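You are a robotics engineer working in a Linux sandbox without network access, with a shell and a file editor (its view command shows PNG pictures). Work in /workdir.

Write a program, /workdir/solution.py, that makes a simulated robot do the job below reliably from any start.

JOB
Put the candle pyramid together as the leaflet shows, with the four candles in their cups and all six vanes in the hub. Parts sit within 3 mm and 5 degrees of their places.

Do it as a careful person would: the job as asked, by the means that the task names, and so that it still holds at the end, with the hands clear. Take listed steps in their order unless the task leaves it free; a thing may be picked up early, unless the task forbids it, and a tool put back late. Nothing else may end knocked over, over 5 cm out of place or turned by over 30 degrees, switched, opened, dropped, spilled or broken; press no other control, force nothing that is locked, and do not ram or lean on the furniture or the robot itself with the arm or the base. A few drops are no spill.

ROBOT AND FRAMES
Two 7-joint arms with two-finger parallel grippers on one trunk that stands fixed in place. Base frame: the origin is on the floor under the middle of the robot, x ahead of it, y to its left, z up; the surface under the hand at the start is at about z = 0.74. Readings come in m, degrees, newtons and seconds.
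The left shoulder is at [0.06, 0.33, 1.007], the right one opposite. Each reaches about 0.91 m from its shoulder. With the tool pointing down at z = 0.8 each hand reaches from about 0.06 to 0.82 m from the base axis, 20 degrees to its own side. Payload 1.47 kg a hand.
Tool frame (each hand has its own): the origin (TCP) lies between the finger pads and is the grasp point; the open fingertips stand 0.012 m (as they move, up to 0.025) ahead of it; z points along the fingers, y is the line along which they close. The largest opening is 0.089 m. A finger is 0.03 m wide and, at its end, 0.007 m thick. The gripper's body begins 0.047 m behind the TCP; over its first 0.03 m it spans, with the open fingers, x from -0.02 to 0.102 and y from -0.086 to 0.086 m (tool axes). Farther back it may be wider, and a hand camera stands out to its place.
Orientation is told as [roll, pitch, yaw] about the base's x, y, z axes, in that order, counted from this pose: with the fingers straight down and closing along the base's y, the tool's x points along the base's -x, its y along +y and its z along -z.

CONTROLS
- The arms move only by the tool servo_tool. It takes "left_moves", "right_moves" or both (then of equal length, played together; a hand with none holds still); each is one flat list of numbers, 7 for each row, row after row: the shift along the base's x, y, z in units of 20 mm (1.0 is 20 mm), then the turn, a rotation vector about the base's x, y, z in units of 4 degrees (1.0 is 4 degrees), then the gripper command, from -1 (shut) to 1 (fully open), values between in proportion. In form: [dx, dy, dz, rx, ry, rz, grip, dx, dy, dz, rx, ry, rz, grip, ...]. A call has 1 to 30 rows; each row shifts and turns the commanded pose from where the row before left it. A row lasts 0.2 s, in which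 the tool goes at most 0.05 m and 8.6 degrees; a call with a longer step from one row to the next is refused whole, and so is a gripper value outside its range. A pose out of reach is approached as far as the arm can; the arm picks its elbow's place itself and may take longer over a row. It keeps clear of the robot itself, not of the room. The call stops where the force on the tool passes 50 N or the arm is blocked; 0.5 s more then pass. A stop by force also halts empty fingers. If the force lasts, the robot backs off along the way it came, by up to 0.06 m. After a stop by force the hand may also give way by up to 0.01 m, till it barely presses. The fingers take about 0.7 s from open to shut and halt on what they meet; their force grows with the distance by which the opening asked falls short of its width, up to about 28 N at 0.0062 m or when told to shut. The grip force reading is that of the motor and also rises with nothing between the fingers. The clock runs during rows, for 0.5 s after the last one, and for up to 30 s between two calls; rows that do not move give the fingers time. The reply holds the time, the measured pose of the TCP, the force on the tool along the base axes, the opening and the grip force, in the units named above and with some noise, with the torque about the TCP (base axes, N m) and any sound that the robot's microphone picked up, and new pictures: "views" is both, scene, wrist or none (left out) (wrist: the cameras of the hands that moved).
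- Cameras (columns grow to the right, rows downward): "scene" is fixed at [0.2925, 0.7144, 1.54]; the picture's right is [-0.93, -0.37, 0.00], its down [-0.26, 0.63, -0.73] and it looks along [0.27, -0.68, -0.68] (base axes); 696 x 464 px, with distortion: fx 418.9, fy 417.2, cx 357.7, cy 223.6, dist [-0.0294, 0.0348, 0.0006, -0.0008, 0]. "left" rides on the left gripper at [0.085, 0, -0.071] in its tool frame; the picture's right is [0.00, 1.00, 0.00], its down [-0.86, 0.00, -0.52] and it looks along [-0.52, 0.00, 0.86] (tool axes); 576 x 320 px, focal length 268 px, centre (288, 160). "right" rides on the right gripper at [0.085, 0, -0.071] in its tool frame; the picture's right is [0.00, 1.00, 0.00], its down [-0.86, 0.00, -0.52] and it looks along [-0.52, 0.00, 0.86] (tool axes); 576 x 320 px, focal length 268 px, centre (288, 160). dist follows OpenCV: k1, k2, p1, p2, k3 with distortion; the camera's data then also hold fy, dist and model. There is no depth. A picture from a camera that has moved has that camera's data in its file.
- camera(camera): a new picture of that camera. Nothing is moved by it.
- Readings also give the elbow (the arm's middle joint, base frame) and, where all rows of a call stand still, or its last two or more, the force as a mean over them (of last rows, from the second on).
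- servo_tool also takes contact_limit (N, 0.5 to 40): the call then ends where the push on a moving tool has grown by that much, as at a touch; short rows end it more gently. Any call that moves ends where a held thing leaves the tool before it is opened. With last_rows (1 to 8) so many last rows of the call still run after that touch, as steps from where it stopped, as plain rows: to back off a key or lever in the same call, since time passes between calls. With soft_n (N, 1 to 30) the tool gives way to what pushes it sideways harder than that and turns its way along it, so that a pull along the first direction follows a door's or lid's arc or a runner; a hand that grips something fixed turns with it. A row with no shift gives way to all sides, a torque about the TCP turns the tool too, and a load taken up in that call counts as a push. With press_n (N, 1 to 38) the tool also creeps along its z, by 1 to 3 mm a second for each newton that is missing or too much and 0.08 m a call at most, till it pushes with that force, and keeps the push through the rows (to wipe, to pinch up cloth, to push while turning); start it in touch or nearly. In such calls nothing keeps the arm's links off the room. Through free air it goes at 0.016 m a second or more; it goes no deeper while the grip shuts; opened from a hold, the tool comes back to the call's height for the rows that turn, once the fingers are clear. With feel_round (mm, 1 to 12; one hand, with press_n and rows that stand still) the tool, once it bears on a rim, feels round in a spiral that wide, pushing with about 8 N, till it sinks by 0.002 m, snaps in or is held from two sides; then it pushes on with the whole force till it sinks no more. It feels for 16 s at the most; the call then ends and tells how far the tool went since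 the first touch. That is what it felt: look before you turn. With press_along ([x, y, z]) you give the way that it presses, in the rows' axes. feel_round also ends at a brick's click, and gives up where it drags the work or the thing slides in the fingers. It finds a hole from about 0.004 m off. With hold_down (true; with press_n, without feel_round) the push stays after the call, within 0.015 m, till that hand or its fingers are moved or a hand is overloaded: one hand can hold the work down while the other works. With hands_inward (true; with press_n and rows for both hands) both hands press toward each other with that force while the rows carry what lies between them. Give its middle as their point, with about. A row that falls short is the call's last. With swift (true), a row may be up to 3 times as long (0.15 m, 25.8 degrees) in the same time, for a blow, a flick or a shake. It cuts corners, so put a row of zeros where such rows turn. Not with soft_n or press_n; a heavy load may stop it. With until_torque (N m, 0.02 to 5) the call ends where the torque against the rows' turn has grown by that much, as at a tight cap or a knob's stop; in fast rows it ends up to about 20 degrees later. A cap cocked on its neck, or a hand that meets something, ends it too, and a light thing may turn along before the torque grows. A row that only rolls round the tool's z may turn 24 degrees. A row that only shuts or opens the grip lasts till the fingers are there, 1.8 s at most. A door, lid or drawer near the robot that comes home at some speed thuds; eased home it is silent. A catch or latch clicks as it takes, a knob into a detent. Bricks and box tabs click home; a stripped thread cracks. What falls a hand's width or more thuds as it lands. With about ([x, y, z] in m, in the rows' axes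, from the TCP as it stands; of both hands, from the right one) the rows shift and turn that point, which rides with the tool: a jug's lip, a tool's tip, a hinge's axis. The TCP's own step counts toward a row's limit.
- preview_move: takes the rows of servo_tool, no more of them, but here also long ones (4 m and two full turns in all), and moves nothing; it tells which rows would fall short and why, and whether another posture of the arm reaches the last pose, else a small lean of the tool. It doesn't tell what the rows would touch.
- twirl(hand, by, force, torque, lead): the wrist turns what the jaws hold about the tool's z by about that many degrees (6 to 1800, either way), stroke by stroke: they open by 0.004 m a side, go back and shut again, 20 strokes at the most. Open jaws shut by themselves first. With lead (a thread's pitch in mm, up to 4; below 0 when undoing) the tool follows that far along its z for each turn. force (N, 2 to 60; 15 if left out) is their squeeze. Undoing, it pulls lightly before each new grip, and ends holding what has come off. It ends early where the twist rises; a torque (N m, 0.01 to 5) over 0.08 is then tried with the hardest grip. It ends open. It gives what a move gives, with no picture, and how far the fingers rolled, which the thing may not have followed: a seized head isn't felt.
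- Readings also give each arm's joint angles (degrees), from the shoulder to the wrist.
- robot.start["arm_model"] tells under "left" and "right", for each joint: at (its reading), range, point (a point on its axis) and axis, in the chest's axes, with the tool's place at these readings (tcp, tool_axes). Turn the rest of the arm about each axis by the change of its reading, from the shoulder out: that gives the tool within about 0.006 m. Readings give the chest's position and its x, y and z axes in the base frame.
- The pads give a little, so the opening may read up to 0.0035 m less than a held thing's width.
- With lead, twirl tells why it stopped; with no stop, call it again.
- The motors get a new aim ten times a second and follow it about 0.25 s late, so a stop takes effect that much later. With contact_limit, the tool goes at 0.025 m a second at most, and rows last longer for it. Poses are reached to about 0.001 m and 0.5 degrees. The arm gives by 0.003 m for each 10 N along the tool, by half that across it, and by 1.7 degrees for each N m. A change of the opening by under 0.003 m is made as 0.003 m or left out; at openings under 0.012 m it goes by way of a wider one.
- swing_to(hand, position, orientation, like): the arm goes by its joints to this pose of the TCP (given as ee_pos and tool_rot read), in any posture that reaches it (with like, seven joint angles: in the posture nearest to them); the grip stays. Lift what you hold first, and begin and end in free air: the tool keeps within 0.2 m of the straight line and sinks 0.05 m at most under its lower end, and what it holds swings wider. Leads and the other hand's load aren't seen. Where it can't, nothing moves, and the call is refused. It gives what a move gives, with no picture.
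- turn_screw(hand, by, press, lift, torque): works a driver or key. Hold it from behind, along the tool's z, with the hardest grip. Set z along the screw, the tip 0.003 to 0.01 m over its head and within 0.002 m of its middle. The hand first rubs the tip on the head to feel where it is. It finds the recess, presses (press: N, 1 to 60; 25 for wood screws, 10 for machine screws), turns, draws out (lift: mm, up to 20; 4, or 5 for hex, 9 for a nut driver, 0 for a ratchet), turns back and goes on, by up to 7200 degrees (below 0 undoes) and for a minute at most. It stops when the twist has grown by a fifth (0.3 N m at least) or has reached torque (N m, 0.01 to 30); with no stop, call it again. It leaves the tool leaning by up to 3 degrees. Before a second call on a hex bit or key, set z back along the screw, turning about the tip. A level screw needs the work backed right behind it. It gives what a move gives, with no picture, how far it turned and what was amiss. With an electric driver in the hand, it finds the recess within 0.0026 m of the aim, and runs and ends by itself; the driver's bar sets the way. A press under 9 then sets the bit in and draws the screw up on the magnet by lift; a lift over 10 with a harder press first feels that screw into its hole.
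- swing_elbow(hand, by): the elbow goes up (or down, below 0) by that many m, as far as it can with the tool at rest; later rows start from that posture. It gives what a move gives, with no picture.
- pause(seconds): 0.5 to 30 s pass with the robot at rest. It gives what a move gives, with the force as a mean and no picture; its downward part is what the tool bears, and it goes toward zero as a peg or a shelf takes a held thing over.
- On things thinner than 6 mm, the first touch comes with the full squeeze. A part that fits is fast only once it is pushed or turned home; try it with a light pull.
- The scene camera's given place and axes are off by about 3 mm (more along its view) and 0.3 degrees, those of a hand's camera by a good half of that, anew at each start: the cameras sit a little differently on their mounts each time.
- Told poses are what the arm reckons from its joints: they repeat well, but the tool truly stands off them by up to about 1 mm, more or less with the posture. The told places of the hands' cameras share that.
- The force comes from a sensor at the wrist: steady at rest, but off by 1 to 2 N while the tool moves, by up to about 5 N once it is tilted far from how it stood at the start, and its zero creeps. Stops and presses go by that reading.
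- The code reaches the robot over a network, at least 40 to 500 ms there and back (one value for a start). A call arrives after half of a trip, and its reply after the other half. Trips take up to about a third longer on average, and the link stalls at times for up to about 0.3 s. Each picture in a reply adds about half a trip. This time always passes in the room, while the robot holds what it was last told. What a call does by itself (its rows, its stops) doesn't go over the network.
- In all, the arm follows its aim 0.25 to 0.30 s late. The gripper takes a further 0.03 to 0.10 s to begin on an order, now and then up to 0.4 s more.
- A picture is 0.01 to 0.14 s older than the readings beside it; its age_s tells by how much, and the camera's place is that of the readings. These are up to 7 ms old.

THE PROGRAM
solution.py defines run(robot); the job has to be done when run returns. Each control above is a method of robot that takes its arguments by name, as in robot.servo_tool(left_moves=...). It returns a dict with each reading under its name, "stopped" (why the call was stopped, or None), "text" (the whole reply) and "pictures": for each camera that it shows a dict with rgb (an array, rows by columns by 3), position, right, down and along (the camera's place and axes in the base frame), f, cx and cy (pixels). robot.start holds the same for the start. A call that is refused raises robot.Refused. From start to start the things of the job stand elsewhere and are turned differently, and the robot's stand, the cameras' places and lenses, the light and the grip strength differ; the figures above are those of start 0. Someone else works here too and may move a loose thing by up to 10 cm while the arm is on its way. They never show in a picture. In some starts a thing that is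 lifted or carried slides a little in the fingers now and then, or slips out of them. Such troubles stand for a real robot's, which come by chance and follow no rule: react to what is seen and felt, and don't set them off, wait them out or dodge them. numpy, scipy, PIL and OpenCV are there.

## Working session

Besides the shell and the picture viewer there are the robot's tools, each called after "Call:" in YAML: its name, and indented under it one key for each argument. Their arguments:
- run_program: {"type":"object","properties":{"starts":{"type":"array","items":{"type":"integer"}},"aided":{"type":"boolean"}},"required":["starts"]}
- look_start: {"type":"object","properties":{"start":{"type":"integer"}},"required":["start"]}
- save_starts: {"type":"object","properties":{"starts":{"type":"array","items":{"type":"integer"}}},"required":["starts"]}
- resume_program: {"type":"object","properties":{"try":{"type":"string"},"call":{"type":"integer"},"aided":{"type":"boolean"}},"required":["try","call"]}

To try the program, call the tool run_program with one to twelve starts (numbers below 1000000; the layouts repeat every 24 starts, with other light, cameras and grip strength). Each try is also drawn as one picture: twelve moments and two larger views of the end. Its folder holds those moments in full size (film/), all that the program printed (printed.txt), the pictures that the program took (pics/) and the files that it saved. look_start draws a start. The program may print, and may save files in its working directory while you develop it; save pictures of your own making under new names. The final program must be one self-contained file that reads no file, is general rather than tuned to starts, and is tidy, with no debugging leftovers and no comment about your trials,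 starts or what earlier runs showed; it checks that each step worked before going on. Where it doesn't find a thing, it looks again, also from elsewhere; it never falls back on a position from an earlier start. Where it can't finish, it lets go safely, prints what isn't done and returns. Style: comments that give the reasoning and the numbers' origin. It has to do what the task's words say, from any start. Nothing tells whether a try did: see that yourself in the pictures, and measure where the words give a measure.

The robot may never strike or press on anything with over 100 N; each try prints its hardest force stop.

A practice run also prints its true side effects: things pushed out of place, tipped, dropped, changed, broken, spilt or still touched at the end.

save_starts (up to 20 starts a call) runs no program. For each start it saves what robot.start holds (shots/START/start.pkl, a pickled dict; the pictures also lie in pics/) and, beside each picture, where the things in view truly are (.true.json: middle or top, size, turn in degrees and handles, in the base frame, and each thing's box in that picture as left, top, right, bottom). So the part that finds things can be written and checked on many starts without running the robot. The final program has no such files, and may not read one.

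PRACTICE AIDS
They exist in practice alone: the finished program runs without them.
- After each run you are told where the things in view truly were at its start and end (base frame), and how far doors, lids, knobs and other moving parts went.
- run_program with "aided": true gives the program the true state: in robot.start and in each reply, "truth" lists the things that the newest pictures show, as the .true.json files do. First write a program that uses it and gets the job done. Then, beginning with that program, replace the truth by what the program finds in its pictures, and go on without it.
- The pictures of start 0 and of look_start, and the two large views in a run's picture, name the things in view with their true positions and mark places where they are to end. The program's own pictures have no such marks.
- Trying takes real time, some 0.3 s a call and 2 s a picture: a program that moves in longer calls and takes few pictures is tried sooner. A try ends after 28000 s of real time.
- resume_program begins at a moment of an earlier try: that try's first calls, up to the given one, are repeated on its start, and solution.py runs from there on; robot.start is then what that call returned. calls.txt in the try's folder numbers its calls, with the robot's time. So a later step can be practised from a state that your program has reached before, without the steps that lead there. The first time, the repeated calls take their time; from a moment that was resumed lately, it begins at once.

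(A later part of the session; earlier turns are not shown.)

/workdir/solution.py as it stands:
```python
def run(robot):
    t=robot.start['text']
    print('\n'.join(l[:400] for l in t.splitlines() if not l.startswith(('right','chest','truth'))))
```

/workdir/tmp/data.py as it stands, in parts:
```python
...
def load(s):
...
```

```bash
cd /workdir && cat src/g_look.py src/h_work.py dev/hooks.py build.py
```

```text
# ---------------------------------------------------------------------------
# Looking: the survey of the mat, and close measurements of single parts.
# ---------------------------------------------------------------------------

LOOK_DOWN = frame(axes=np.array([[0, -1, 0], [-1, 0, 0], [0, 0, -1.0]]))
# Views that cover one half of the mat, each spot from several sides: the point looked
# at (x, y to the arm's side), the camera's distance, its azimuth and its lean.
SURVEY = [(0.36, 0.42, 0.45, 0, -18), (0.56, 0.44, 0.45, 0, -10), (0.76, 0.42, 0.46, 0, 3),
          (0.75, 0.14, 0.46, -15, 3), (0.55, 0.08, 0.45, -20, -12), (0.37, 0.12, 0.45, -15, -20)]
SECOND_LOOK = [(0.34, 0.3, 0.42, 30, -25), (0.6, 0.55, 0.44, 35, 5), (0.88, 0.5, 0.52, 15, 22),
               (0.9, 0.22, 0.54, -10, 24), (0.7, -0.02, 0.48, -35, 14), (0.4, -0.05, 0.44, -50, 8)]
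# How loosely a seated part sits in its carrier, in its own axes.
PLAY = {"turntable": spread((0.3, 0.3, 1), (1.5, 1.5, 0)), "tree": spread((0.5, 0.5, 2), (1, 1, 0)),
        "pillar": spread((0.3, 0.3, 2), (1, 1, 0)), "bar": spread((0.5, 0.5, 2), (1, 0.5, 0.3)),
        "candle": spread((1, 1, 2), (2, 2, 0)), "hub": spread((0.3, 0.3, 2), (1.5, 1.5, 5)),
        "vane": spread((0.4, 0.4, 2), (2, 2, 1.5))}


def looking(target, distance, azimuth, lean):
    """The tool's pose when its camera looks at the target, leaning from straight down towards the azimuth."""
    return frame(target) @ turn("z", azimuth) @ turn("y", -lean) @ LOOK_DOWN @ shift(z=-distance) @ inverse(CAMERA)


def carriers(part):
    """The part and those under it, down to the base."""
    return [part] + (carriers(part.seat.carrier) if part.seat else [])


def displace(rig, part, pose):
    """Give a part a new pose; what it carries goes along."""
    motion = pose @ inverse(part.pose)
    for other in rig.parts:
        if part in carriers(other):
            other.pose = motion @ other.pose


def refit(rig, views, parts, reach=5, slack=1.0):
    """Fit these parts together to the pictures and correct their poses. Returns for each part
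    how well the pictures show its edges (0 to 1), or None where it is hidden.

    The first picture counts as exact; the others may be off as a whole, as the arms'
    readings are. So the parts' places to each other come out better than their places in the room.
    """
    pivots, sigmas = [], []
    for part in parts:
        holder = next((arm for arm in rig.arms if arm.held is part), None)
        if holder:  # the pads leave it free to slide between them and to turn about their normal
            pivots.append(holder.tool @ shift(z=fingertip(holder.opening) - 0.012))
            sigmas.append(spread(3, 6) if holder.grip.rough else spread((2 * slack, 0.4, 2 * slack), (0.7, 3 * slack, 0.7)))
        elif part.seat:
            pivots.append(part.pose)
            sigmas.append(PLAY[part.kind])
        else:
            pivots.append(frame(part.middle))
            sigmas.append(np.maximum(freedom(part.kind) * 0.6, spread(0.7, 0.1)))
    pivots += [frame(parts[0].middle)] * (len(views) - 1)
    sigmas += [spread(0.8, 0.1)] * (len(views) - 1)
    undo = [inverse(pivot) for pivot in pivots]

    def motion(indices, unknowns):
        total = np.eye(4)
        for k in indices:
            total = pivots[k] @ nudge(unknowns[6 * k:6 * k + 6]) @ undo[k] @ total
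        return total

    def chain(part):
        return [parts.index(link) for link in carriers(part) if link in parts]

    sightings = [Sighting(view, part.shape, lambda u, links=chain(part) + [len(parts) + v - 1] * (v > 0), pose=part.pose:
                          motion(links, u) @ pose, rig.blockers(part))
                 for v, view in enumerate(views) for part in parts]
    fit = fit_edges(sightings, np.concatenate(sigmas), reach)
    for part, pose in [(part, motion(chain(part), fit.unknowns) @ part.pose) for part in rig.parts]:
        part.pose = pose
    for arm in rig.arms:
        if arm.held:
            arm.hold = inverse(arm.tool) @ arm.held.pose
    shown = [fit.shown[fit.owners % len(parts) == k] for k in range(len(parts))]
    fitted(rig, views, parts, fit, shown)  #D
    return {part: edges.mean() if len(edges) > 20 else None for part, edges in zip(parts, shown)}


def settle_on_mat(part):
    """One picture tells distance poorly, but a loose part's lowest point is on the mat."""
    height = carry(part.pose, part.shape.corners)[:, 2].min() - TABLE
    if abs(height) < 0.0035 and tilt(part.pose) > 10:
        part.pose = shift(z=-height) @ part.pose


def viewpoints(rig, arm, points, other_tools, other_eye=None):
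    """Tool poses from which the arm's camera sees these points well, the best first. They keep clear
    of the other hand at each of `other_tools`, and look from another side than `other_eye`."""
    centre, other = points.mean(axis=0), rig.other(arm)
    tools = np.array([looking(centre, distance, azimuth, lean) for distance in (0.18, 0.23, 0.3)
                      for azimuth in range(0, 360, 15) for lean in (-65, -50, -35, 0, 25, 45, 60)])
    eyes = (tools @ CAMERA)[:, :3, 3]
    prices = 15 * np.linalg.norm(eyes - centre, axis=1)
    if other_eye is not None:
        prices += 4 * (unit(eyes - centre) @ unit(other_eye - centre)) ** 2
    prices += 2 * arm.posture(tools).strain ** 2
    for tool in other_tools:
        fit = np.isfinite(prices) & (arm.posture(tools).strain < 0.9)
        spare = np.zeros(len(tools))
        spare[fit] = rig.room(arm, tools[fit], FULL_OPENING, other_tool=(tool, other.opening))
        prices[spare < 0.012] = np.inf
    best = [index for (index,) in ranked(prices)[:60]]
    for index in best:
        hidden = np.zeros(len(points), bool)
        for shape, pose in rig.blockers() + other.outline:
            hidden |= shape.hides(carry(inverse(pose), points), carry(inverse(pose), eyes[index]))
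        prices[index] += 8 * hidden.mean()
    return tools[sorted(best, key=lambda index: prices[index])]


def watch(rig, arm, points, other_tools, other_eye=None):
    """Bring the free hand's camera to bear on the points. Tells whether it could."""
    if arm.opening < FULL_OPENING - 0.005:
        rig.park(arm)
        rig.set_opening(arm, FULL_OPENING)
    for tool in viewpoints(rig, arm, points, other_tools, other_eye)[:5]:
        if rig.try_travel(arm, tool):
            return True
    return False


def look_over(rig, spots):
    """Pictures of the mat from each hand, taken from higher up where the pyramid is in the way."""
    views = {}
    for arm in rig.arms:
        rig.park(arm)
        rig.set_opening(arm, FULL_OPENING)
    for arm in rig.arms:
        views[arm] = []
        for x, y, distance, azimuth, lean in spots:
            for more in (0, 0.04, 0.08):
                tool = looking((x, y * arm.side, TABLE), distance + more, azimuth * arm.side, lean)
                if rig.room(arm, tool[None], FULL_OPENING)[0] > 0.02 and rig.try_travel(arm, tool):
                    views[arm].append(rig.snap(arm))
                    break
        rig.park(arm)
    return views


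def poll(views):
    """The votes over the whole reach of the arms, in cells of 4 mm."""
    return Votes(views, (0.2, -0.8), (1.05, 0.8), 0.004)


def calibrate(rig, by_arm):
    """Find how each camera sits on its hand."""
    for views in by_arm.values():
        fit_mount(views)
    base, quality = Search(poll(sum(by_arm.values(), [])), "base").best([])
    for arm, views in by_arm.items():
        arm.mount, fit = fit_mount(views, base if quality > 1 else None)
        dbg("mount", arm.name, fmt(arm.mount), "%.2f" % fit.support)  #D


def still_there(rig, votes, part):
    views = votes.nearest_views(part.middle)
    support = refit(rig, views, [part], reach=4)[part] if views else None
    if support is None:
        return bool(part.seat)
    return support > 0.3 and fill(views, part, rig.blockers(part)) > 0.6


def survey(rig):
    """Bring the list of things up to date: keep those that are still there, and search for the rest."""
    views = []
    for spots in (SURVEY, SECOND_LOOK):
        by_arm = look_over(rig, spots)
        if rig.mat is None:
            calibrate(rig, by_arm)
        views += sum(by_arm.values(), [])
        votes = poll(views)
        rig.mat = votes.mat_corners()
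        votes.claim_beyond(*rig.mat)
        for base in rig.all_of("base"):
            if not still_there(rig, votes, base):
                found, quality = Search(votes, "base").best([])
                if quality > 0.7:
                    displace(rig, base, min(found.pose @ spins("bar"), key=lambda pose: -pose[:3, 0] @ base.pose[:3, 0]))
        known = rig.all_of("leaflet", "base") or list(filter(None, [votes.leaflet()]))
        for part in sorted(rig.all_of(*STEPS, *HOLDERS), key=lambda part: len(carriers(part))):
            if all(link in known for link in carriers(part)[1:]) and still_there(rig, votes, part):
                known.append(part)
        take_stock(votes, known)
        rig.parts = known
        for part in rig.all_of(*STEPS):
            settle_on_mat(part)
        if all(len(rig.all_of(kind)) >= count for kind, count in KIT.items()):
            break


# ---------------------------------------------------------------------------
# Handling the parts.
# ---------------------------------------------------------------------------

def backed_off(tool, distance=STAND_OFF):
    return tool @ shift(z=-distance)


def close_on(rig, arm, part, grip):
    """Go in along the fingers and close them. The part is then counted as held."""
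    tool = part.pose @ grip.tool
    rig.straight(arm, backed_off(tool, 0.035))
    rig.steady(arm, backed_off(tool, 0.035))
    if rig.feel(arm, tool, step=0.003) and gap(arm.tool, tool) > 0.0025:
        rig.straight(arm, backed_off(tool))
        raise Trouble(f"the {arm.name} hand met something on its way to the {part.kind}")
    rig.steady(arm, tool)
    rig.set_opening(arm, 0)
    # The reading may be up to 3.5 mm under the true width.
    spare = 0.012 if grip.rough else 0.0015
    if not grip.width - 0.003 - spare < arm.opening < grip.width + spare:
        rig.set_opening(arm, grip.opening)
        rig.straight(arm, backed_off(tool))
        raise Trouble(f"the {arm.name} hand didn't get hold of the {part.kind}")
    arm.held, arm.grip, arm.hold = part, grip, inverse(arm.tool) @ part.pose
    if not grip.rough:  # the pads have moved it into the middle between them
        arm.hold = shift(y=-(arm.hold @ grip.tool)[1, 3]) @ arm.hold


def let_go(rig, arm, opening):
    arm.held = None
    rig.set_opening(arm, opening)
    rig.straight(arm, backed_off(arm.tool), 0.008)


def check_hold(rig, views, parts):
    """Measure how the first of these parts lies in the fingers, together with the others."""
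    support = refit(rig, views, parts, reach=10)
    if (support[parts[0]] or 0) < 0.3:
        raise Trouble(f"the {parts[0].kind} isn't in the fingers as it should be")
    return support


def take_up(rig, plans, replan):
    """Pick a part up by the first of these plans that has a free way. A close picture
    is taken first; where it shows the part lying otherwise, `replan(part)` gives new plans."""
    views, part = [], None
    for _ in range(3):
        for plan in plans:
            rig.park(rig.other(plan.arm))
            if rig.try_travel(plan.arm, backed_off(plan.part.pose @ plan.grip.tool), plan.grip.opening):
                break
        else:
            raise Trouble("found no way to take up the next part")
        views = (views if plan.part is part else []) + [rig.snap(plan.arm)]
        arm, part, grip = plan.arm, plan.part, plan.grip
        dbg("take", part.kind, arm.name, "price %.1f" % plan.price, "grip", fmt(grip.tool), "w %.0f" % (grip.width * 1000), "second" * bool(plan.second), "stop" * (plan.stop is not None))  #D
        support = refit(rig, views[::-1], [part], reach=8)[part]
        if (support or 0) < 0.3 or fill(views, part, rig.blockers(part)) < 0.6:
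            raise Trouble(f"the {part.kind} isn't where it was seen")
        settle_on_mat(part)
        if np.isfinite(station_costs(rig, arm, part, part.pose[None], [grip], LIFT)[0, 0]):
            rig.failures.append((arm, part.pose @ grip.tool))  # until it has proved good
            close_on(rig, arm, part, grip)
            rig.straight(arm, shift(z=LIFT) @ arm.tool, 0.008)
            return plan
        plans = replan(part)
    raise Trouble(f"found no grip on the {part.kind}")


def pass_on(rig, giver, second):
    """Hand the held part to the other hand, which takes it with the grip `second`."""
    part, taker = giver.held, rig.other(giver)
    first = replace(giver.grip, tool=inverse(giver.hold))
    for pose in itertools.islice(meetings(rig, part, giver, first, second), 6):
        if rig.try_travel(giver, pose @ first.tool) and rig.try_travel(taker, backed_off(pose @ second.tool), second.opening):
            break
    else:
        raise Trouble(f"found no place to hand the {part.kind} over")
    check_hold(rig, [rig.snap(taker), rig.snap(giver)], [part])
    if hands_apart(replace(first, tool=inverse(giver.hold)), second) < 0:
        raise Trouble(f"the {part.kind} has slid too far to be handed over")
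    close_on(rig, taker, part, second)
    let_go(rig, giver, first.opening)
    return taker


def lay_down(rig, arm, poses):
    """Put the held part down at the handiest of these poses."""
    part = arm.held
    grip = replace(arm.grip, tool=inverse(arm.hold))
    # With the fingertips right down at the mat, the part is let go from a little higher.
    for above in (0.002, 0.006, 0.015):
        prices = station_costs(rig, arm, part, shift(z=above) @ poses, [grip], LIFT)[0]
        for (index,) in ranked(prices)[:5]:
            tool = poses[index] @ grip.tool
            if rig.try_travel(arm, shift(z=LIFT) @ tool):
                rig.feel(arm, shift(z=0.012) @ tool, step=0.004) or rig.feel(arm, tool)
                rig.straight(arm, shift(z=0.001) @ arm.tool)
                part.pose = poses[index]
                return let_go(rig, arm, grip.opening)
    raise Trouble(f"found no place to lay the {part.kind} down")


def way_in(rig, part, seat, spin, height):
    """The part's pose at this height over its seat."""
    pose = seat.pose @ shift(z=height) @ spin
    if part.kind == "bar":
        # Until the bar is on, the shaft may lean. The bar goes over its top
        # where it is, and sets it upright before it comes to the tenons.
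        shaft = rig.one("turntable").pose
        crossing = carry(shaft, (0, 0, pose[2, 3] - shaft[2, 3]))
        pose[:2, 3] += (crossing - pose[:3, 3])[:2] * np.clip((height - 0.025) / 0.03, 0, 1)
    return pose


def go_to_seat(rig, arm):
    """Bring the held part over the handiest free seat."""
    part, seats = arm.held, free_seats(rig, arm.held.kind)
    prices = seat_costs(rig, arm, part, seats, [replace(arm.grip, tool=inverse(arm.hold))])[0]
    for s, t in ranked(prices)[:6]:
        seat, spin = seats[s], spins(part.kind)[t]
        if rig.try_travel(arm, way_in(rig, part, seat, spin, seat.depth + HOVER) @ inverse(arm.hold)):
            return seat, spin
    raise Trouble(f"found no way to a seat for the {part.kind}")


def seat_part(rig, arm):
    """Put the held part into a seat, while the other hand watches from the side."""
    part, watcher = arm.held, rig.other(arm)
    rig.park(watcher)
    seat, spin = go_to_seat(rig, arm)

    def tool_at(height):
        return way_in(rig, part, seat, spin, height) @ inverse(arm.hold)

    # Whatever marks the seat's place is fitted together with the part.
    marks = carriers(seat.carrier) + [other for other in rig.all_of(*LANDMARKS.get(part.kind, ())) if other.seat]
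    mouth = carry(seat.pose, (0, 0, seat.depth))
    edges = np.vstack([carry(thing.pose, np.vstack([thing.shape.points, thing.shape.surface[0][:200]]))
                       for thing in [part] + marks])
    edges = edges[np.argsort(np.linalg.norm(edges - mouth - UP * 0.01, axis=1))[:240:2]]
    stations = [arm.tool, tool_at(seat.depth / 2), tool_at(0), backed_off(tool_at(0))]
    eyes = [arm] + [watcher] * watch(rig, watcher, edges, stations, (arm.tool @ CAMERA)[:3, 3])

    def measure():
        before = inverse(seat.pose) @ part.pose
        support = check_hold(rig, [rig.snap(eye) for eye in eyes], [part] + marks)
        if max(support[mark] or 0 for mark in marks) < 0.3:
            raise Trouble("the pyramid isn't where it was")
        return gap(before, inverse(seat.pose) @ part.pose)

    measure()
    for attempt in range(4):
        for _ in range(3):
            rig.straight(arm, tool_at(seat.depth + 0.005), 0.006)
            if measure() < 0.001:
                break
        rig.steady(arm, tool_at(seat.depth + 0.003), part.pose[:3, 3])
        # Slowly through the mouth and onto the seat, faster in between.
        heights = [height for height in (seat.depth - 0.006, 0.055, 0.025, 0.019, 0.005) if height <= seat.depth - 0.006]
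        for height in heights + [-0.0025]:
            slow = height in (heights[0], -0.0025) or (part.kind == "bar" and height == 0.005)
            if rig.feel(arm, tool_at(height), step=0.001 if slow else 0.003):
                break
        short = (inverse(seat.pose) @ part.pose)[2, 3]
        dbg("   lowered: short %.1f" % (short * 1000), "F", arm.force.round(1))  #D
        rig.straight(arm, shift(z=0.001) @ arm.tool)
        measure()
        short = (inverse(seat.pose) @ part.pose)[2, 3]
        dbg("   measured short %.1f" % (short * 1000), fmt(inverse(seat.pose @ spin) @ part.pose))  #D
        if short < 0.004:
            break
        rig.straight(arm, shift(z=seat.depth + 0.006 - short) @ arm.tool, 0.006)
    else:
        rig.straight(arm, shift(z=HOVER) @ arm.tool)
        raise Trouble(f"the {part.kind} wouldn't go into its seat")
    part.seat = seat
    let_go(rig, arm, arm.grip.release)
    support = refit(rig, [rig.snap(eye) for eye in eyes], [part] + marks)
    dbg("   SEATED", part.kind, fmt(inverse(seat.pose @ spin) @ part.pose), support[part])  #D
    rig.park(watcher)


LANDMARKS = {"bar": ("turntable", "pillar"), "hub": ("bar", "pillar"), "vane": ("vane",)}


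def carry_out(rig, plans, replan):
    plan = take_up(rig, plans, replan)
    if plan.stop is not None:
        check_hold(rig, [rig.snap(plan.arm)], [plan.part])
        lay_down(rig, plan.arm, plan.stop[None])
    else:
        seat_part(rig, pass_on(rig, plan.arm, plan.second) if plan.second else plan.arm)
    rig.failures.pop()


def next_step(rig):
    """The kind of part that the leaflet asks for next."""
    return next((kind for kind in STEPS if sum(bool(part.seat) for part in rig.all_of(kind)) < KIT[kind]), None)


def recover(rig):
    for arm in rig.arms:
        if arm.held:
            lay_down(rig, arm, mat_poses(rig, arm.held))
    survey(rig)


def run(robot):
    rig = Rig(robot)
    rig.unwind()
    survey(rig)
    for vane in rig.all_of("vane"):
        plans = early_move(rig, vane)
        if plans:
            carry_out(rig, plans, lambda part: early_move(rig, part))
    troubles = 0
    while kind := next_step(rig):
        checkpoint(rig)  #D
        loose = [part for part in rig.all_of(kind) if not part.seat]
        try:
            planner = Planner(rig, loose[0], free_seats(rig, kind))
            carry_out(rig, planner.plans(loose), lambda part: planner.plans([part]))
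        except Trouble as trouble:
            print(trouble)
            dbg("TROUBLE", trouble)  #D
            troubles += 1
            if troubles > 2:
                return
            recover(rig)
    for arm in rig.arms:
        rig.park(arm)
import pickle as _pk, time as _time, os as _os
_LOG=None
def dbg(*a):
    global _LOG
    if _LOG is None: _LOG=open('log.txt','w')
    print(*a,file=_LOG,flush=True)
U6=np.array([1e3,1e3,1e3,57.2958,57.2958,57.2958])
def fmt(pose): return str(((as_step(pose)*U6).round(1)+0.0).tolist())
_NAME={'pyramid base':'base','turntable':'turntable','wooden fir tree':'tree','pillar':'pillar','bridge bar':'bar','candle':'candle','vane hub':'hub','vane':'vane'}
_N=[0,0]
def seen(view,reply):
    tr=reply.get('truth');view.truth=(tr['things'] if isinstance(tr,dict) else tr) or []
    _N[0]+=1;view.number=_N[0]
def fitted(rig,views,parts,fit,shown):
    _N[1]+=1
    dbg('    fit %d views'%_N[1],[v.number for v in views],'offs',[(fit.unknowns[6*k:6*k+3]*1000).round(1).tolist() for k in range(len(parts),len(parts)+len(views)-1)])
    newest=max(views,key=lambda v:v.number)
    T=newest.truth+[t for v in views for t in v.truth]
    for k,p in enumerate(parts):
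        c=[t for t in T if _NAME.get(t['name'])==p.kind and np.linalg.norm(p.middle-t['centre'])<0.03]
        t=min(c,key=lambda t:round(np.linalg.norm(p.middle-t['centre']),2),default=None)
        dbg('       %-9s sup %.2f n%4d fill %.2f'%(p.kind,shown[k].mean() if len(shown[k]) else 0,len(shown[k]),fill(views,p,rig.blockers(p))),'d',((fit.unknowns[6*k:6*k+6]*U6).round(1)+0.0).tolist(),
            'T %s tilt %.1f/%.1f'%(((p.middle-t['centre'])*1000).round(1).tolist(),tilt(p.pose),t['tilt']) if t else '')
    if len(views)<=2 and all(np.linalg.norm(v.eye-parts[0].middle)<0.4 for v in views):
        ims=[]
        for v in views:
            im=v.rgb[...,::-1].astype(np.uint8).copy()
            for p in parts:
                px=v.project(carry(p.pose,v.edges_of(p.shape,p.pose,rig.blockers(p))[0])).round().astype(int)
                im[px[:,1],px[:,0]]=(255,255,0)
            ims.append(im)
        cv2.imwrite('fit%03d.jpg'%_N[1],np.hstack(ims),[cv2.IMWRITE_JPEG_QUALITY,92])
def checkpoint(rig):
    dbg('CHECKPOINT',sum(bool(p.seat) for p in rig.parts),'cpu %.0f'%_time.process_time())
import sys,glob,re
final='--final' in sys.argv
extra=[a for a in sys.argv[1:] if not a.startswith('--')]
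s=''.join(open(f).read() for f in sorted(glob.glob('/workdir/src/*.py')))
if final: s=''.join(l for l in s.splitlines(True) if not l.rstrip().endswith('#D'))
else: s+='\n\n'+open('/workdir/dev/hooks.py').read()
for f in extra: s+='\n\n'+open(f).read()
open('/workdir/solution.py','w').write(s)
open('/workdir/tmp/sol.py','w').write(s)
```

```bash
cd /workdir && ls runs | tail -12 && ls runs/012_start11 | head -30 | tr '\n' ' ' && python3 - <<'E'
import json,glob
f=sorted(glob.glob('shots/11/pics/*.true.json'))[0]
d=json.load(open(f))
T=d['things'] if isinstance(d,dict) else d
for t in T: print({k:v for k,v in t.items() if k!='box'})
if isinstance(d,dict): print([k for k in d])
E
grep -n "hub" runs/012_start11/log.txt | head -60
```

```text
011_start16
011_start17
011_start18
011_start19
011_start20
011_start21
011_start22
011_start23
012_start11
013_start11
014_start11
015_start11
calls.txt film film.png fit001.jpg fit002.jpg fit003.jpg fit004.jpg fit005.jpg fit006.jpg fit007.jpg fit008.jpg fit009.jpg fit010.jpg fit011.jpg fit012.jpg fit013.jpg fit014.jpg fit015.jpg fit016.jpg fit017.jpg fit018.jpg fit019.jpg fit020.jpg fit021.jpg fit022.jpg fit023.jpg fit044.jpg fit045.jpg fit046.jpg fit047.jpg {'name': 'pyramid base', 'centre': [0.544, 0.008, 0.764], 'size': [0.21, 0.21, 0.047], 'yaw': -90.0, 'tilt': 0, 'foot_top_z': [0.74, 0.787]}
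{'name': 'turntable', 'centre': [0.698, -0.216, 0.854], 'size': [0.104, 0.104, 0.217], 'yaw': -106.0, 'tilt': 0, 'foot_top_z': [0.746, 0.963]}
{'name': 'wooden fir tree', 'centre': [0.445, -0.163, 0.777], 'size': [0.048, 0.048, 0.075], 'yaw': -43.0, 'tilt': 0, 'foot_top_z': [0.74, 0.815]}
{'name': 'pillar', 'centre': [0.776, -0.337, 0.825], 'size': [0.018, 0.018, 0.159], 'yaw': -111.0, 'tilt': 0, 'foot_top_z': [0.746, 0.905]}
{'name': 'pillar', 'centre': [0.758, -0.384, 0.825], 'size': [0.018, 0.018, 0.159], 'yaw': -111.0, 'tilt': 0, 'foot_top_z': [0.746, 0.905]}
{'name': 'bridge bar', 'centre': [0.441, 0.31, 0.747], 'size': [0.188, 0.024, 0.014], 'yaw': 76.0, 'tilt': 0, 'foot_top_z': [0.74, 0.754]}
{'name': 'candle', 'centre': [0.539, -0.329, 0.781], 'size': [0.014, 0.014, 0.07], 'yaw': -87.0, 'tilt': 0, 'foot_top_z': [0.746, 0.816]}
{'name': 'candle', 'centre': [0.585, -0.326, 0.781], 'size': [0.014, 0.014, 0.07], 'yaw': -87.0, 'tilt': 0, 'foot_top_z': [0.746, 0.816]}
{'name': 'candle', 'centre': [0.542, -0.375, 0.781], 'size': [0.014, 0.014, 0.07], 'yaw': -87.0, 'tilt': 0, 'foot_top_z': [0.746, 0.816]}
{'name': 'candle', 'centre': [0.588, -0.372, 0.781], 'size': [0.014, 0.014, 0.07], 'yaw': -87.0, 'tilt': 0, 'foot_top_z': [0.746, 0.816]}
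{'name': 'vane hub', 'centre': [0.584, 0.344, 0.765], 'size': [0.092, 0.092, 0.05], 'yaw': 1.0, 'tilt': 0, 'foot_top_z': [0.74, 0.79]}
{'name': 'vane', 'centre': [0.688, 0.511, 0.753], 'size': [0.111, 0.041, 0.039], 'yaw': -45.0, 'tilt': 80, 'foot_top_z': [0.723, 0.782]}
{'name': 'vane', 'centre': [0.723, 0.373, 0.763], 'size': [0.111, 0.041, 0.039], 'yaw': 0.0, 'tilt': 3, 'foot_top_z': [0.741, 0.786]}
{'name': 'vane', 'centre': [0.723, 0.321, 0.763], 'size': [0.111, 0.041, 0.039], 'yaw': 0.0, 'tilt': 3, 'foot_top_z': [0.741, 0.786]}
{'name': 'vane', 'centre': [0.723, 0.269, 0.763], 'size': [0.111, 0.041, 0.039], 'yaw': 0.0, 'tilt': 3, 'foot_top_z': [0.741, 0.786]}
{'name': 'vane', 'centre': [0.723, 0.217, 0.763], 'size': [0.111, 0.041, 0.039], 'yaw': 0.0, 'tilt': 3, 'foot_top_z': [0.741, 0.786]}
['time_s', 'things']
46:      try hub 0 0.86 0.86 0.86 [0.586 0.342 0.765] 61 0
47:      try hub 0 0.85 0.84 0.86 [0.583 0.344 0.765] 1 0
48:      try hub 0 0.85 0.83 0.60 [0.584 0.343 0.765] 15 0
49:      try hub 0 0.81 0.86 0.86 [0.587 0.342 0.765] 61 0
50:   found hub 1.71 [0.585 0.344 0.766]
429:       hub       sup 0.88 n1344 fill 0.91 d [0.6, 0.0, -1.2, 0.0, 0.0, 0.1] T [1.2, -0.1, -0.7] tilt 0.1/0.0
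772:take hub left price 0.2 grip [1.9, -0.5, 54.0, -175.0, 23.0, 23.0] w 20  
774:       hub       sup 0.83 n 373 fill 0.89 d [-1.8, -0.8, 0.6, 0.0, -0.1, 0.0] T [-0.6, -0.9, -0.1] tilt 0.2/0.0
788:       hub       sup 0.85 n 575 fill 0.64 d [0.4, -0.2, -1.0, 0.0, 0.1, 0.0] T [-0.3, -0.2, 0.8] tilt 0.1/0.0
796:       hub       sup 0.83 n 561 fill 0.67 d [-0.4, -0.2, 0.0, 0.0, 0.0, 0.0] T [-0.2, -1.3, 1.0] tilt 0.1/0.0
804:       hub       sup 0.83 n 565 fill 0.67 d [0.2, 0.1, 0.2, 0.0, 0.0, 0.0] T [0.0, -1.0, 0.7] tilt 0.1/0.0
812:       hub       sup 0.82 n 572 fill 0.68 d [-0.3, 0.2, -0.3, -0.1, 0.0, 0.0] T [-0.6, -1.1, 0.8] tilt 0.9/1.0
826:       hub       sup 0.82 n 567 fill 0.69 d [0.0, -0.1, 0.0, 0.0, 0.0, 0.0] T [0.0, -0.6, 0.8] tilt 0.5/1.0
836:       hub       sup 0.81 n 572 fill 0.67 d [0.2, 0.0, -0.2, 0.0, 0.0, 0.0] T [-0.1, -0.6, 0.8] tilt 1.2/1.0
844:       hub       sup 0.82 n 566 fill 0.65 d [0.1, -0.3, -0.1, -0.1, 0.0, 0.0] T [-0.7, -0.4, 0.6] tilt 1.6/2.0
858:       hub       sup 0.82 n 566 fill 0.67 d [-0.1, 0.2, 0.2, 0.1, 0.0, 0.0] T [0.1, -0.8, 0.8] tilt 1.7/2.0
868:       hub       sup 0.83 n 569 fill 0.68 d [0.4, -0.1, 0.0, 0.0, 0.1, 0.0] T [-0.1, -0.9, 1.1] tilt 1.6/2.0
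882:       hub       sup 0.82 n 567 fill 0.65 d [-0.1, 0.0, 0.1, 0.0, 0.0, 0.0] T [-0.6, -0.8, 0.7] tilt 1.6/2.0
892:       hub       sup 0.83 n 574 fill 0.66 d [0.3, 0.2, -0.1, -0.1, 0.0, 0.0] T [-0.4, -0.5, 0.7] tilt 1.6/2.0
906:       hub       sup 0.83 n 571 fill 0.67 d [-0.1, 0.0, -0.1, 0.1, 0.0, 0.0] T [-0.1, -1.0, 0.6] tilt 1.5/2.0
915:TROUBLE the hub wouldn't go into its seat
944:       hub       sup 0.91 n1530 fill 0.91 d [-0.5, -0.3, -0.9, 0.0, 0.0, -0.1] T [-0.5, 0.7, -0.9] tilt 0.0/0.0
985:take hub right price 0.2 grip [1.0, -1.7, 54.0, -148.4, 85.7, 19.5] w 20  
987:       hub       sup 0.82 n 367 fill 0.88 d [-0.1, 0.6, 0.8, 0.0, 0.0, -0.1] T [-0.5, 1.3, -0.1] tilt 0.1/0.0
1004:       hub       sup 0.79 n 566 fill 0.72 d [0.1, 0.1, -0.2, -0.3, 0.2, -0.1] T [0.7, -0.1, -0.2] tilt 0.5/0.0
1012:       hub       sup 0.80 n 536 fill 0.67 d [-0.1, 0.1, -0.4, 0.2, 0.2, 0.1] T [0.4, -1.0, 0.0] tilt 0.4/0.0
1020:       hub       sup 0.79 n 540 fill 0.70 d [0.3, -0.2, 0.0, 0.0, -0.1, -0.1] T [0.2, -0.4, -0.1] tilt 0.2/1.0
1028:       hub       sup 0.80 n 544 fill 0.71 d [-0.4, 0.2, 0.3, 0.0, 0.1, 0.0] T [0.2, -0.2, 0.6] tilt 0.2/1.0
1043:       hub       sup 0.81 n 513 fill 0.62 d [-0.1, 0.2, 0.1, 0.0, 0.1, 0.0] T [0.9, -0.3, 0.4] tilt 2.4/2.0
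1053:       hub       sup 0.19 n 515 fill 0.01 d [-0.1, 0.3, -0.3, -0.4, 1.0, -1.9] 
1059:   SEATED hub [30.8, 24.9, -25.4, -3.1, 3.4, -2.1] 0.18636788
```

```bash
cd /workdir && sed -n 775,850p runs/012_start11/log.txt | cut -c1-190; ls runs/012_start11 | tail -50 | tr '\n' ' '; ls runs/012_start11/pics | wc -l
```

```text
         rows left 6 err [0.1, -0.9, -0.1, 0.0, -0.1, 0.0] F [-0.1  0.1 -0.3] w 41.3  t 830
         rows left 2 err [-0.3, 0.1, 0.1, 0.0, -0.1, 0.0] F [-0.2  0.2 -0.3] w 41.3  t 831
         rows left 12 err [-0.3, 0.3, 0.3, 0.0, -0.1, 0.0] F [-0.2  0.5 -0.4] w 41.3  t 834
         rows left 2 err [0.5, 0.2, -0.9, 0.0, 0.4, 0.4] F [-0.4  0.2 -0.7] w 41.3  t 835
         rows left 2 err [-0.1, 0.2, 0.2, 0.0, 0.0, 0.0] F [-0.1  0.2 -0.4] w 41.3  t 836
         rows left 2 err [-0.1, 0.1, 0.2, 0.0, 0.0, 0.0] F [-0.2  0.  -0.5] w 41.3  t 837
         rows left 3 err [-0.1, 0.1, 0.0, 0.0, 0.0, 0.0] F [ 0.1  0.  -0.2] w 19.2  t 839
         rows left 9 err [0.2, -0.2, -0.5, 0.0, 0.0, 0.0] F [-0.3  0.7 -1.7] w 19.2  t 841
         rows left 21 err [0.0, 0.3, -0.1, 0.0, -0.3, -0.1] F [-0.3  0.4 -0.9] w 19.2  t 847
         rows right 3 err [0.0, 0.0, 0.1, 0.0, 0.0, 0.0] F [-0.4 -0.2 -0.1] w 88.8  t 848
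         rows right 30 err [1.2, 0.5, -0.6, 0.0, -0.1, 0.2] F [-0.4 -0.4 -0.9] w 88.8  t 855
         rows right 7 err [0.1, -0.3, 0.0, 0.4, 0.1, 0.1] F [-0.3 -0.2 -0.6] w 88.8  t 857
    fit 75 views [121, 122] offs [[2.2, 0.9, -0.7]]
       hub       sup 0.85 n 575 fill 0.64 d [0.4, -0.2, -1.0, 0.0, 0.1, 0.0] T [-0.3, -0.2, 0.8] tilt 0.1/0.0
       turntable sup 0.97 n 132 fill 0.91 d [0.0, 0.0, 0.3, -0.1, 0.2, 0.0] T [-0.6, -0.3, 3.7] tilt 0.1/0.0
       base      sup 0.68 n 482 fill 0.82 d [-0.6, -0.7, 0.8, 0.0, 0.1, -0.2] T [-0.6, -0.6, 0.4] tilt 0.1/0.0
       pillar    sup 0.69 n 199 fill 0.91 d [0.0, -0.1, -1.3, -0.3, 0.3, 0.0] T [0.4, -0.1, 0.1] tilt 0.3/0.0
       bar       sup 0.85 n 442 fill 0.94 d [0.1, -0.4, -0.8, -2.0, -0.1, 0.0] T [-0.8, -0.8, -0.1] tilt 0.9/180.0
       pillar    sup 0.86 n 121 fill 0.90 d [0.0, 0.1, -1.2, -0.6, -0.1, 0.0] T [0.6, -1.2, -0.8] tilt 0.4/180.0
         rows left 7 err [0.3, 0.7, 0.3, 0.0, 0.0, -0.2] F [ 0.2  0.2 -1. ] w 19.2  t 860
    fit 76 views [123, 124] offs [[2.0, 1.1, -0.8]]
       hub       sup 0.83 n 561 fill 0.67 d [-0.4, -0.2, 0.0, 0.0, 0.0, 0.0] T [-0.2, -1.3, 1.0] tilt 0.1/0.0
       turntable sup 0.92 n 103 fill 0.92 d [0.0, 0.1, 0.1, 0.2, 0.2, 0.0] T [0.0, -0.5, 3.9] tilt 0.4/0.0
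       base      sup 0.69 n 471 fill 0.90 d [0.0, -0.3, 0.1, 0.0, 0.0, 0.1] T [-0.6, -0.9, 0.5] tilt 0.0/0.0
       pillar    sup 0.69 n 195 fill 0.96 d [0.0, -0.1, -1.1, -0.3, 0.4, 0.0] T [0.8, 0.0, -0.9] tilt 0.8/0.0
       bar       sup 0.88 n 431 fill 0.95 d [0.0, 0.0, 0.0, -0.3, -0.1, 0.0] T [-0.7, -1.0, -0.0] tilt 1.1/180.0
       pillar    sup 0.84 n 100 fill 0.94 d [0.0, 0.0, 0.1, 0.0, 0.1, 0.0] T [0.6, -1.4, -0.6] tilt 0.3/180.0
         rows left 4 err [-0.3, 0.1, -0.5, -0.3, 0.2, -0.1] F [ 0.3  0.2 -0.9] w 19.2  t 862
    fit 77 views [125, 126] offs [[1.6, 1.2, -0.9]]
       hub       sup 0.83 n 565 fill 0.67 d [0.2, 0.1, 0.2, 0.0, 0.0, 0.0] T [0.0, -1.0, 0.7] tilt 0.1/0.0
       turntable sup 0.92 n 105 fill 0.83 d [0.0, 0.1, 0.0, 0.2, 0.2, 0.0] T [0.7, -0.5, 4.1] tilt 0.6/0.0
       base      sup 0.68 n 465 fill 0.88 d [0.3, -0.1, 0.2, 0.0, 0.0, 0.0] T [-0.3, -1.0, 0.7] tilt 0.0/0.0
       pillar    sup 0.71 n 177 fill 0.94 d [-0.1, -0.1, -0.8, -0.2, 0.4, 0.0] T [1.6, 0.2, -1.5] tilt 1.3/0.0
       bar       sup 0.88 n 430 fill 0.95 d [0.0, 0.1, 0.0, 0.0, 0.1, 0.0] T [-0.5, -1.1, 0.2] tilt 1.1/180.0
       pillar    sup 0.84 n 104 fill 0.90 d [0.0, 0.0, 0.0, 0.0, 0.0, 0.0] T [0.8, -1.5, -0.5] tilt 0.3/180.0
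         rows left 4 err [0.0, -0.7, 0.2, 0.2, -0.3, 0.3] F [ 0.   0.4 -0.8] w 19.2  t 864
    fit 78 views [127, 128] offs [[1.7, 1.3, -1.1]]
       hub       sup 0.82 n 572 fill 0.68 d [-0.3, 0.2, -0.3, -0.1, 0.0, 0.0] T [-0.6, -1.1, 0.8] tilt 0.9/1.0
       turntable sup 0.92 n  99 fill 0.86 d [-0.1, 0.0, 0.0, 0.2, 0.2, 0.0] T [1.1, -0.4, 4.3] tilt 0.9/0.0
       base      sup 0.67 n 464 fill 0.81 d [0.0, 0.0, 0.2, 0.0, 0.0, 0.0] T [-0.3, -1.0, 0.9] tilt 0.0/0.0
       pillar    sup 0.70 n 179 fill 0.95 d [-0.1, -0.1, -0.5, -0.1, 0.2, 0.0] T [1.8, 0.2, -1.9] tilt 1.5/0.0
       bar       sup 0.88 n 433 fill 0.93 d [0.0, 0.1, -0.1, 0.0, 0.0, 0.0] T [-0.6, -1.1, 0.3] tilt 1.1/180.0
       pillar    sup 0.86 n 105 fill 0.93 d [0.0, 0.1, 0.3, -0.1, 0.1, 0.0] T [0.5, -1.5, 0.0] tilt 0.2/180.0
         rows left 2 err [0.3, 0.3, 0.0, 0.1, 0.1, -0.3] F [-0.2  0.4 -1. ] w 19.2  t 866
         rows left 2 err [-0.7, -0.7, -0.3, 0.1, 0.0, 0.0] F [-0.2  0.2 -0.9] w 19.2  t 867
         rows left 2 err [-0.4, 0.9, 0.1, -0.1, 0.0, 0.0] F [-0.1  0.4 -1. ] w 19.2  t 868
         rows left 2 err [0.3, -0.2, 0.0, 0.0, 0.0, 0.0] F [ 0.2  0.3 -0.8] w 19.2  t 869
         rows left 9 err [-0.5, 0.6, -3.4, -0.3, 0.1, 0.4] F [-0.1  0.3  0.3] w 19.2 stopped in row 9 (left hand): the force on the tool changed by as much as was asked; the commanded pose n
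   lowered: short 17.4 F [-0.1  0.3  0.3]
         rows left 4 err [0.8, -0.8, 0.2, 0.0, 0.0, 0.0] F [-0.2  0.1 -0.7] w 19.2  t 873
    fit 79 views [129, 130] offs [[1.8, 1.3, -0.9]]
       hub       sup 0.82 n 567 fill 0.69 d [0.0, -0.1, 0.0, 0.0, 0.0, 0.0] T [0.0, -0.6, 0.8] tilt 0.5/1.0
       turntable sup 0.93 n  94 fill 0.91 d [-0.1, 0.1, 0.1, 0.1, 0.1, 0.0] T [1.0, -0.3, 4.2] tilt 1.0/0.0
       base      sup 0.68 n 456 fill 0.81 d [-0.1, 0.0, -0.2, 0.0, 0.0, 0.1] T [-0.5, -1.0, 0.7] tilt 0.0/0.0
       pillar    sup 0.70 n 179 fill 0.97 d [0.0, 0.0, 0.2, 0.0, 0.0, 0.0] T [1.7, 0.2, -1.8] tilt 1.5/0.0
       bar       sup 0.89 n 429 fill 0.97 d [0.0, 0.1, 0.0, 0.1, 0.0, -0.1] T [-0.7, -1.1, 0.1] tilt 1.0/180.0
       pillar    sup 0.84 n 101 fill 0.94 d [0.0, 0.0, 0.1, -0.1, 0.0, 0.0] T [0.4, -1.5, -0.1] tilt 0.2/180.0
   measured short 18.1 [0.9, -0.1, 18.1, -0.5, 0.0, -0.4]
         rows left 5 err [-0.4, 0.0, 0.0, -0.1, 0.0, 0.0] F [ 0.2  0.2 -0.9] w 19.2  t 875
         rows left 4 err [-0.3, -0.2, 0.1, 0.3, 0.1, -0.2] F [ 0.   0.5 -0.7] w 19.2  t 876
    fit 80 views [131, 132] offs [[1.7, 1.3, -0.8]]
       hub       sup 0.81 n 572 fill 0.67 d [0.2, 0.0, -0.2, 0.0, 0.0, 0.0] T [-0.1, -0.6, 0.8] tilt 1.2/1.0
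       turntable sup 0.96 n 100 fill 0.86 d [0.0, 0.0, 0.0, 0.3, 0.3, 0.0] T [1.9, -0.2, 4.2] tilt 1.4/0.0
       base      sup 0.65 n 459 fill 0.85 d [0.1, 0.0, -0.1, 0.0, 0.0, 0.1] T [-0.3, -1.0, 0.7] tilt 0.1/0.0
       pillar    sup 0.68 n 178 fill 0.96 d [0.0, 0.0, 0.1, 0.0, 0.0, 0.0] T [1.7, 0.2, -1.7] tilt 1.5/0.0
       bar       sup 0.88 n 433 fill 0.96 d [0.0, 0.0, 0.0, 0.0, 0.0, -0.1] T [-0.5, -1.1, 0.0] tilt 1.0/180.0
       pillar    sup 0.85 n 103 fill 0.92 d [0.0, 0.0, 0.0, 0.0, 0.0, 0.0] T [0.6, -1.5, -0.1] tilt 0.1/180.0
         rows left 4 err [0.1, 0.5, 0.2, 0.1, -0.4, 0.0] F [-0.1  0.4 -1.4] w 19.2  t 878
    fit 81 views [133, 134] offs [[1.8, 1.3, -0.9]]
       hub       sup 0.82 n 566 fill 0.65 d [0.1, -0.3, -0.1, -0.1, 0.0, 0.0] T [-0.7, -0.4, 0.6] tilt 1.6/2.0
       turntable sup 0.94 n  98 fill 0.90 d [-0.1, 0.1, 0.0, 0.1, 0.1, 0.0] T [1.8, -0.1, 4.3] tilt 1.5/0.0
       base      sup 0.67 n 457 fill 0.87 d [-0.2, 0.1, 0.1, 0.0, 0.0, 0.0] T [-0.5, -0.9, 0.8] tilt 0.1/0.0
       pillar    sup 0.73 n 178 fill 0.97 d [-0.1, -0.1, -0.3, -0.1, 0.1, 0.0] T [1.7, 0.4, -1.9] tilt 1.7/0.0
       bar       sup 0.88 n 433 fill 0.96 d [0.0, 0.1, 0.1, 0.0, 0.0, 0.0] T [-0.8, -1.0, 0.3] tilt 1.0/180.0
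       pillar    sup 0.85 n 105 fill 0.94 d [0.0, 0.0, 0.0, 0.0, 0.0, 0.0] T [0.3, -1.4, 0.1] tilt 0.1/180.0
         rows left 2 err [0.3, -0.1, -0.6, -0.1, 0.5, -0.2] F [ 0.   0.2 -0.9] w 19.2  t 880
fit049.jpg fit050.jpg fit051.jpg fit052.jpg fit053.jpg fit054.jpg fit055.jpg fit056.jpg fit057.jpg fit058.jpg fit059.jpg fit060.jpg fit061.jpg fit062.jpg fit063.jpg fit064.jpg fit065.jpg fit066.jpg fit067.jpg fit068.jpg fit069.jpg fit070.jpg fit071.jpg fit072.jpg fit073.jpg fit074.jpg fit075.jpg fit076.jpg fit077.jpg fit078.jpg fit079.jpg fit080.jpg fit081.jpg fit082.jpg fit083.jpg fit084.jpg fit085.jpg fit086.jpg fit108.jpg fit109.jpg fit110.jpg fit111.jpg fit112.jpg fit113.jpg fit114.jpg fit115.jpg log.txt pics printed.txt solution.py 346
```

View /workdir/start0/pics/000_scene.png

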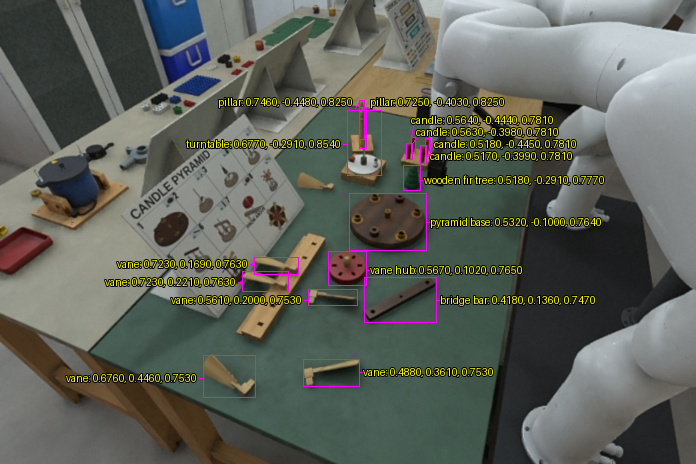

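```bash
cd /workdir && ls runs/012_start11/pics | sed -n 250,270p | tr '\n' ' '; python3 - <<'E'
import cv2
a=cv2.imread('runs/012_start11/fit075.jpg');b=cv2.imread('runs/012_start11/fit079.jpg')
import numpy as np
cv2.imwrite('tmp/v.png',cv2.resize(np.vstack([a,b]),None,fx=1.5,fy=1.5,interpolation=cv2.INTER_CUBIC))
E
```

```text
525_right.png 527_left.json 527_left.png 528_right.json 528_right.png 530_left.json 530_left.png 531_right.json 531_right.png 533_left.json 533_left.png 534_right.json 534_right.png 541_left.json 541_left.png 542_right.json 542_right.png 545_left.json 545_left.png 546_right.json 546_right.png 
```

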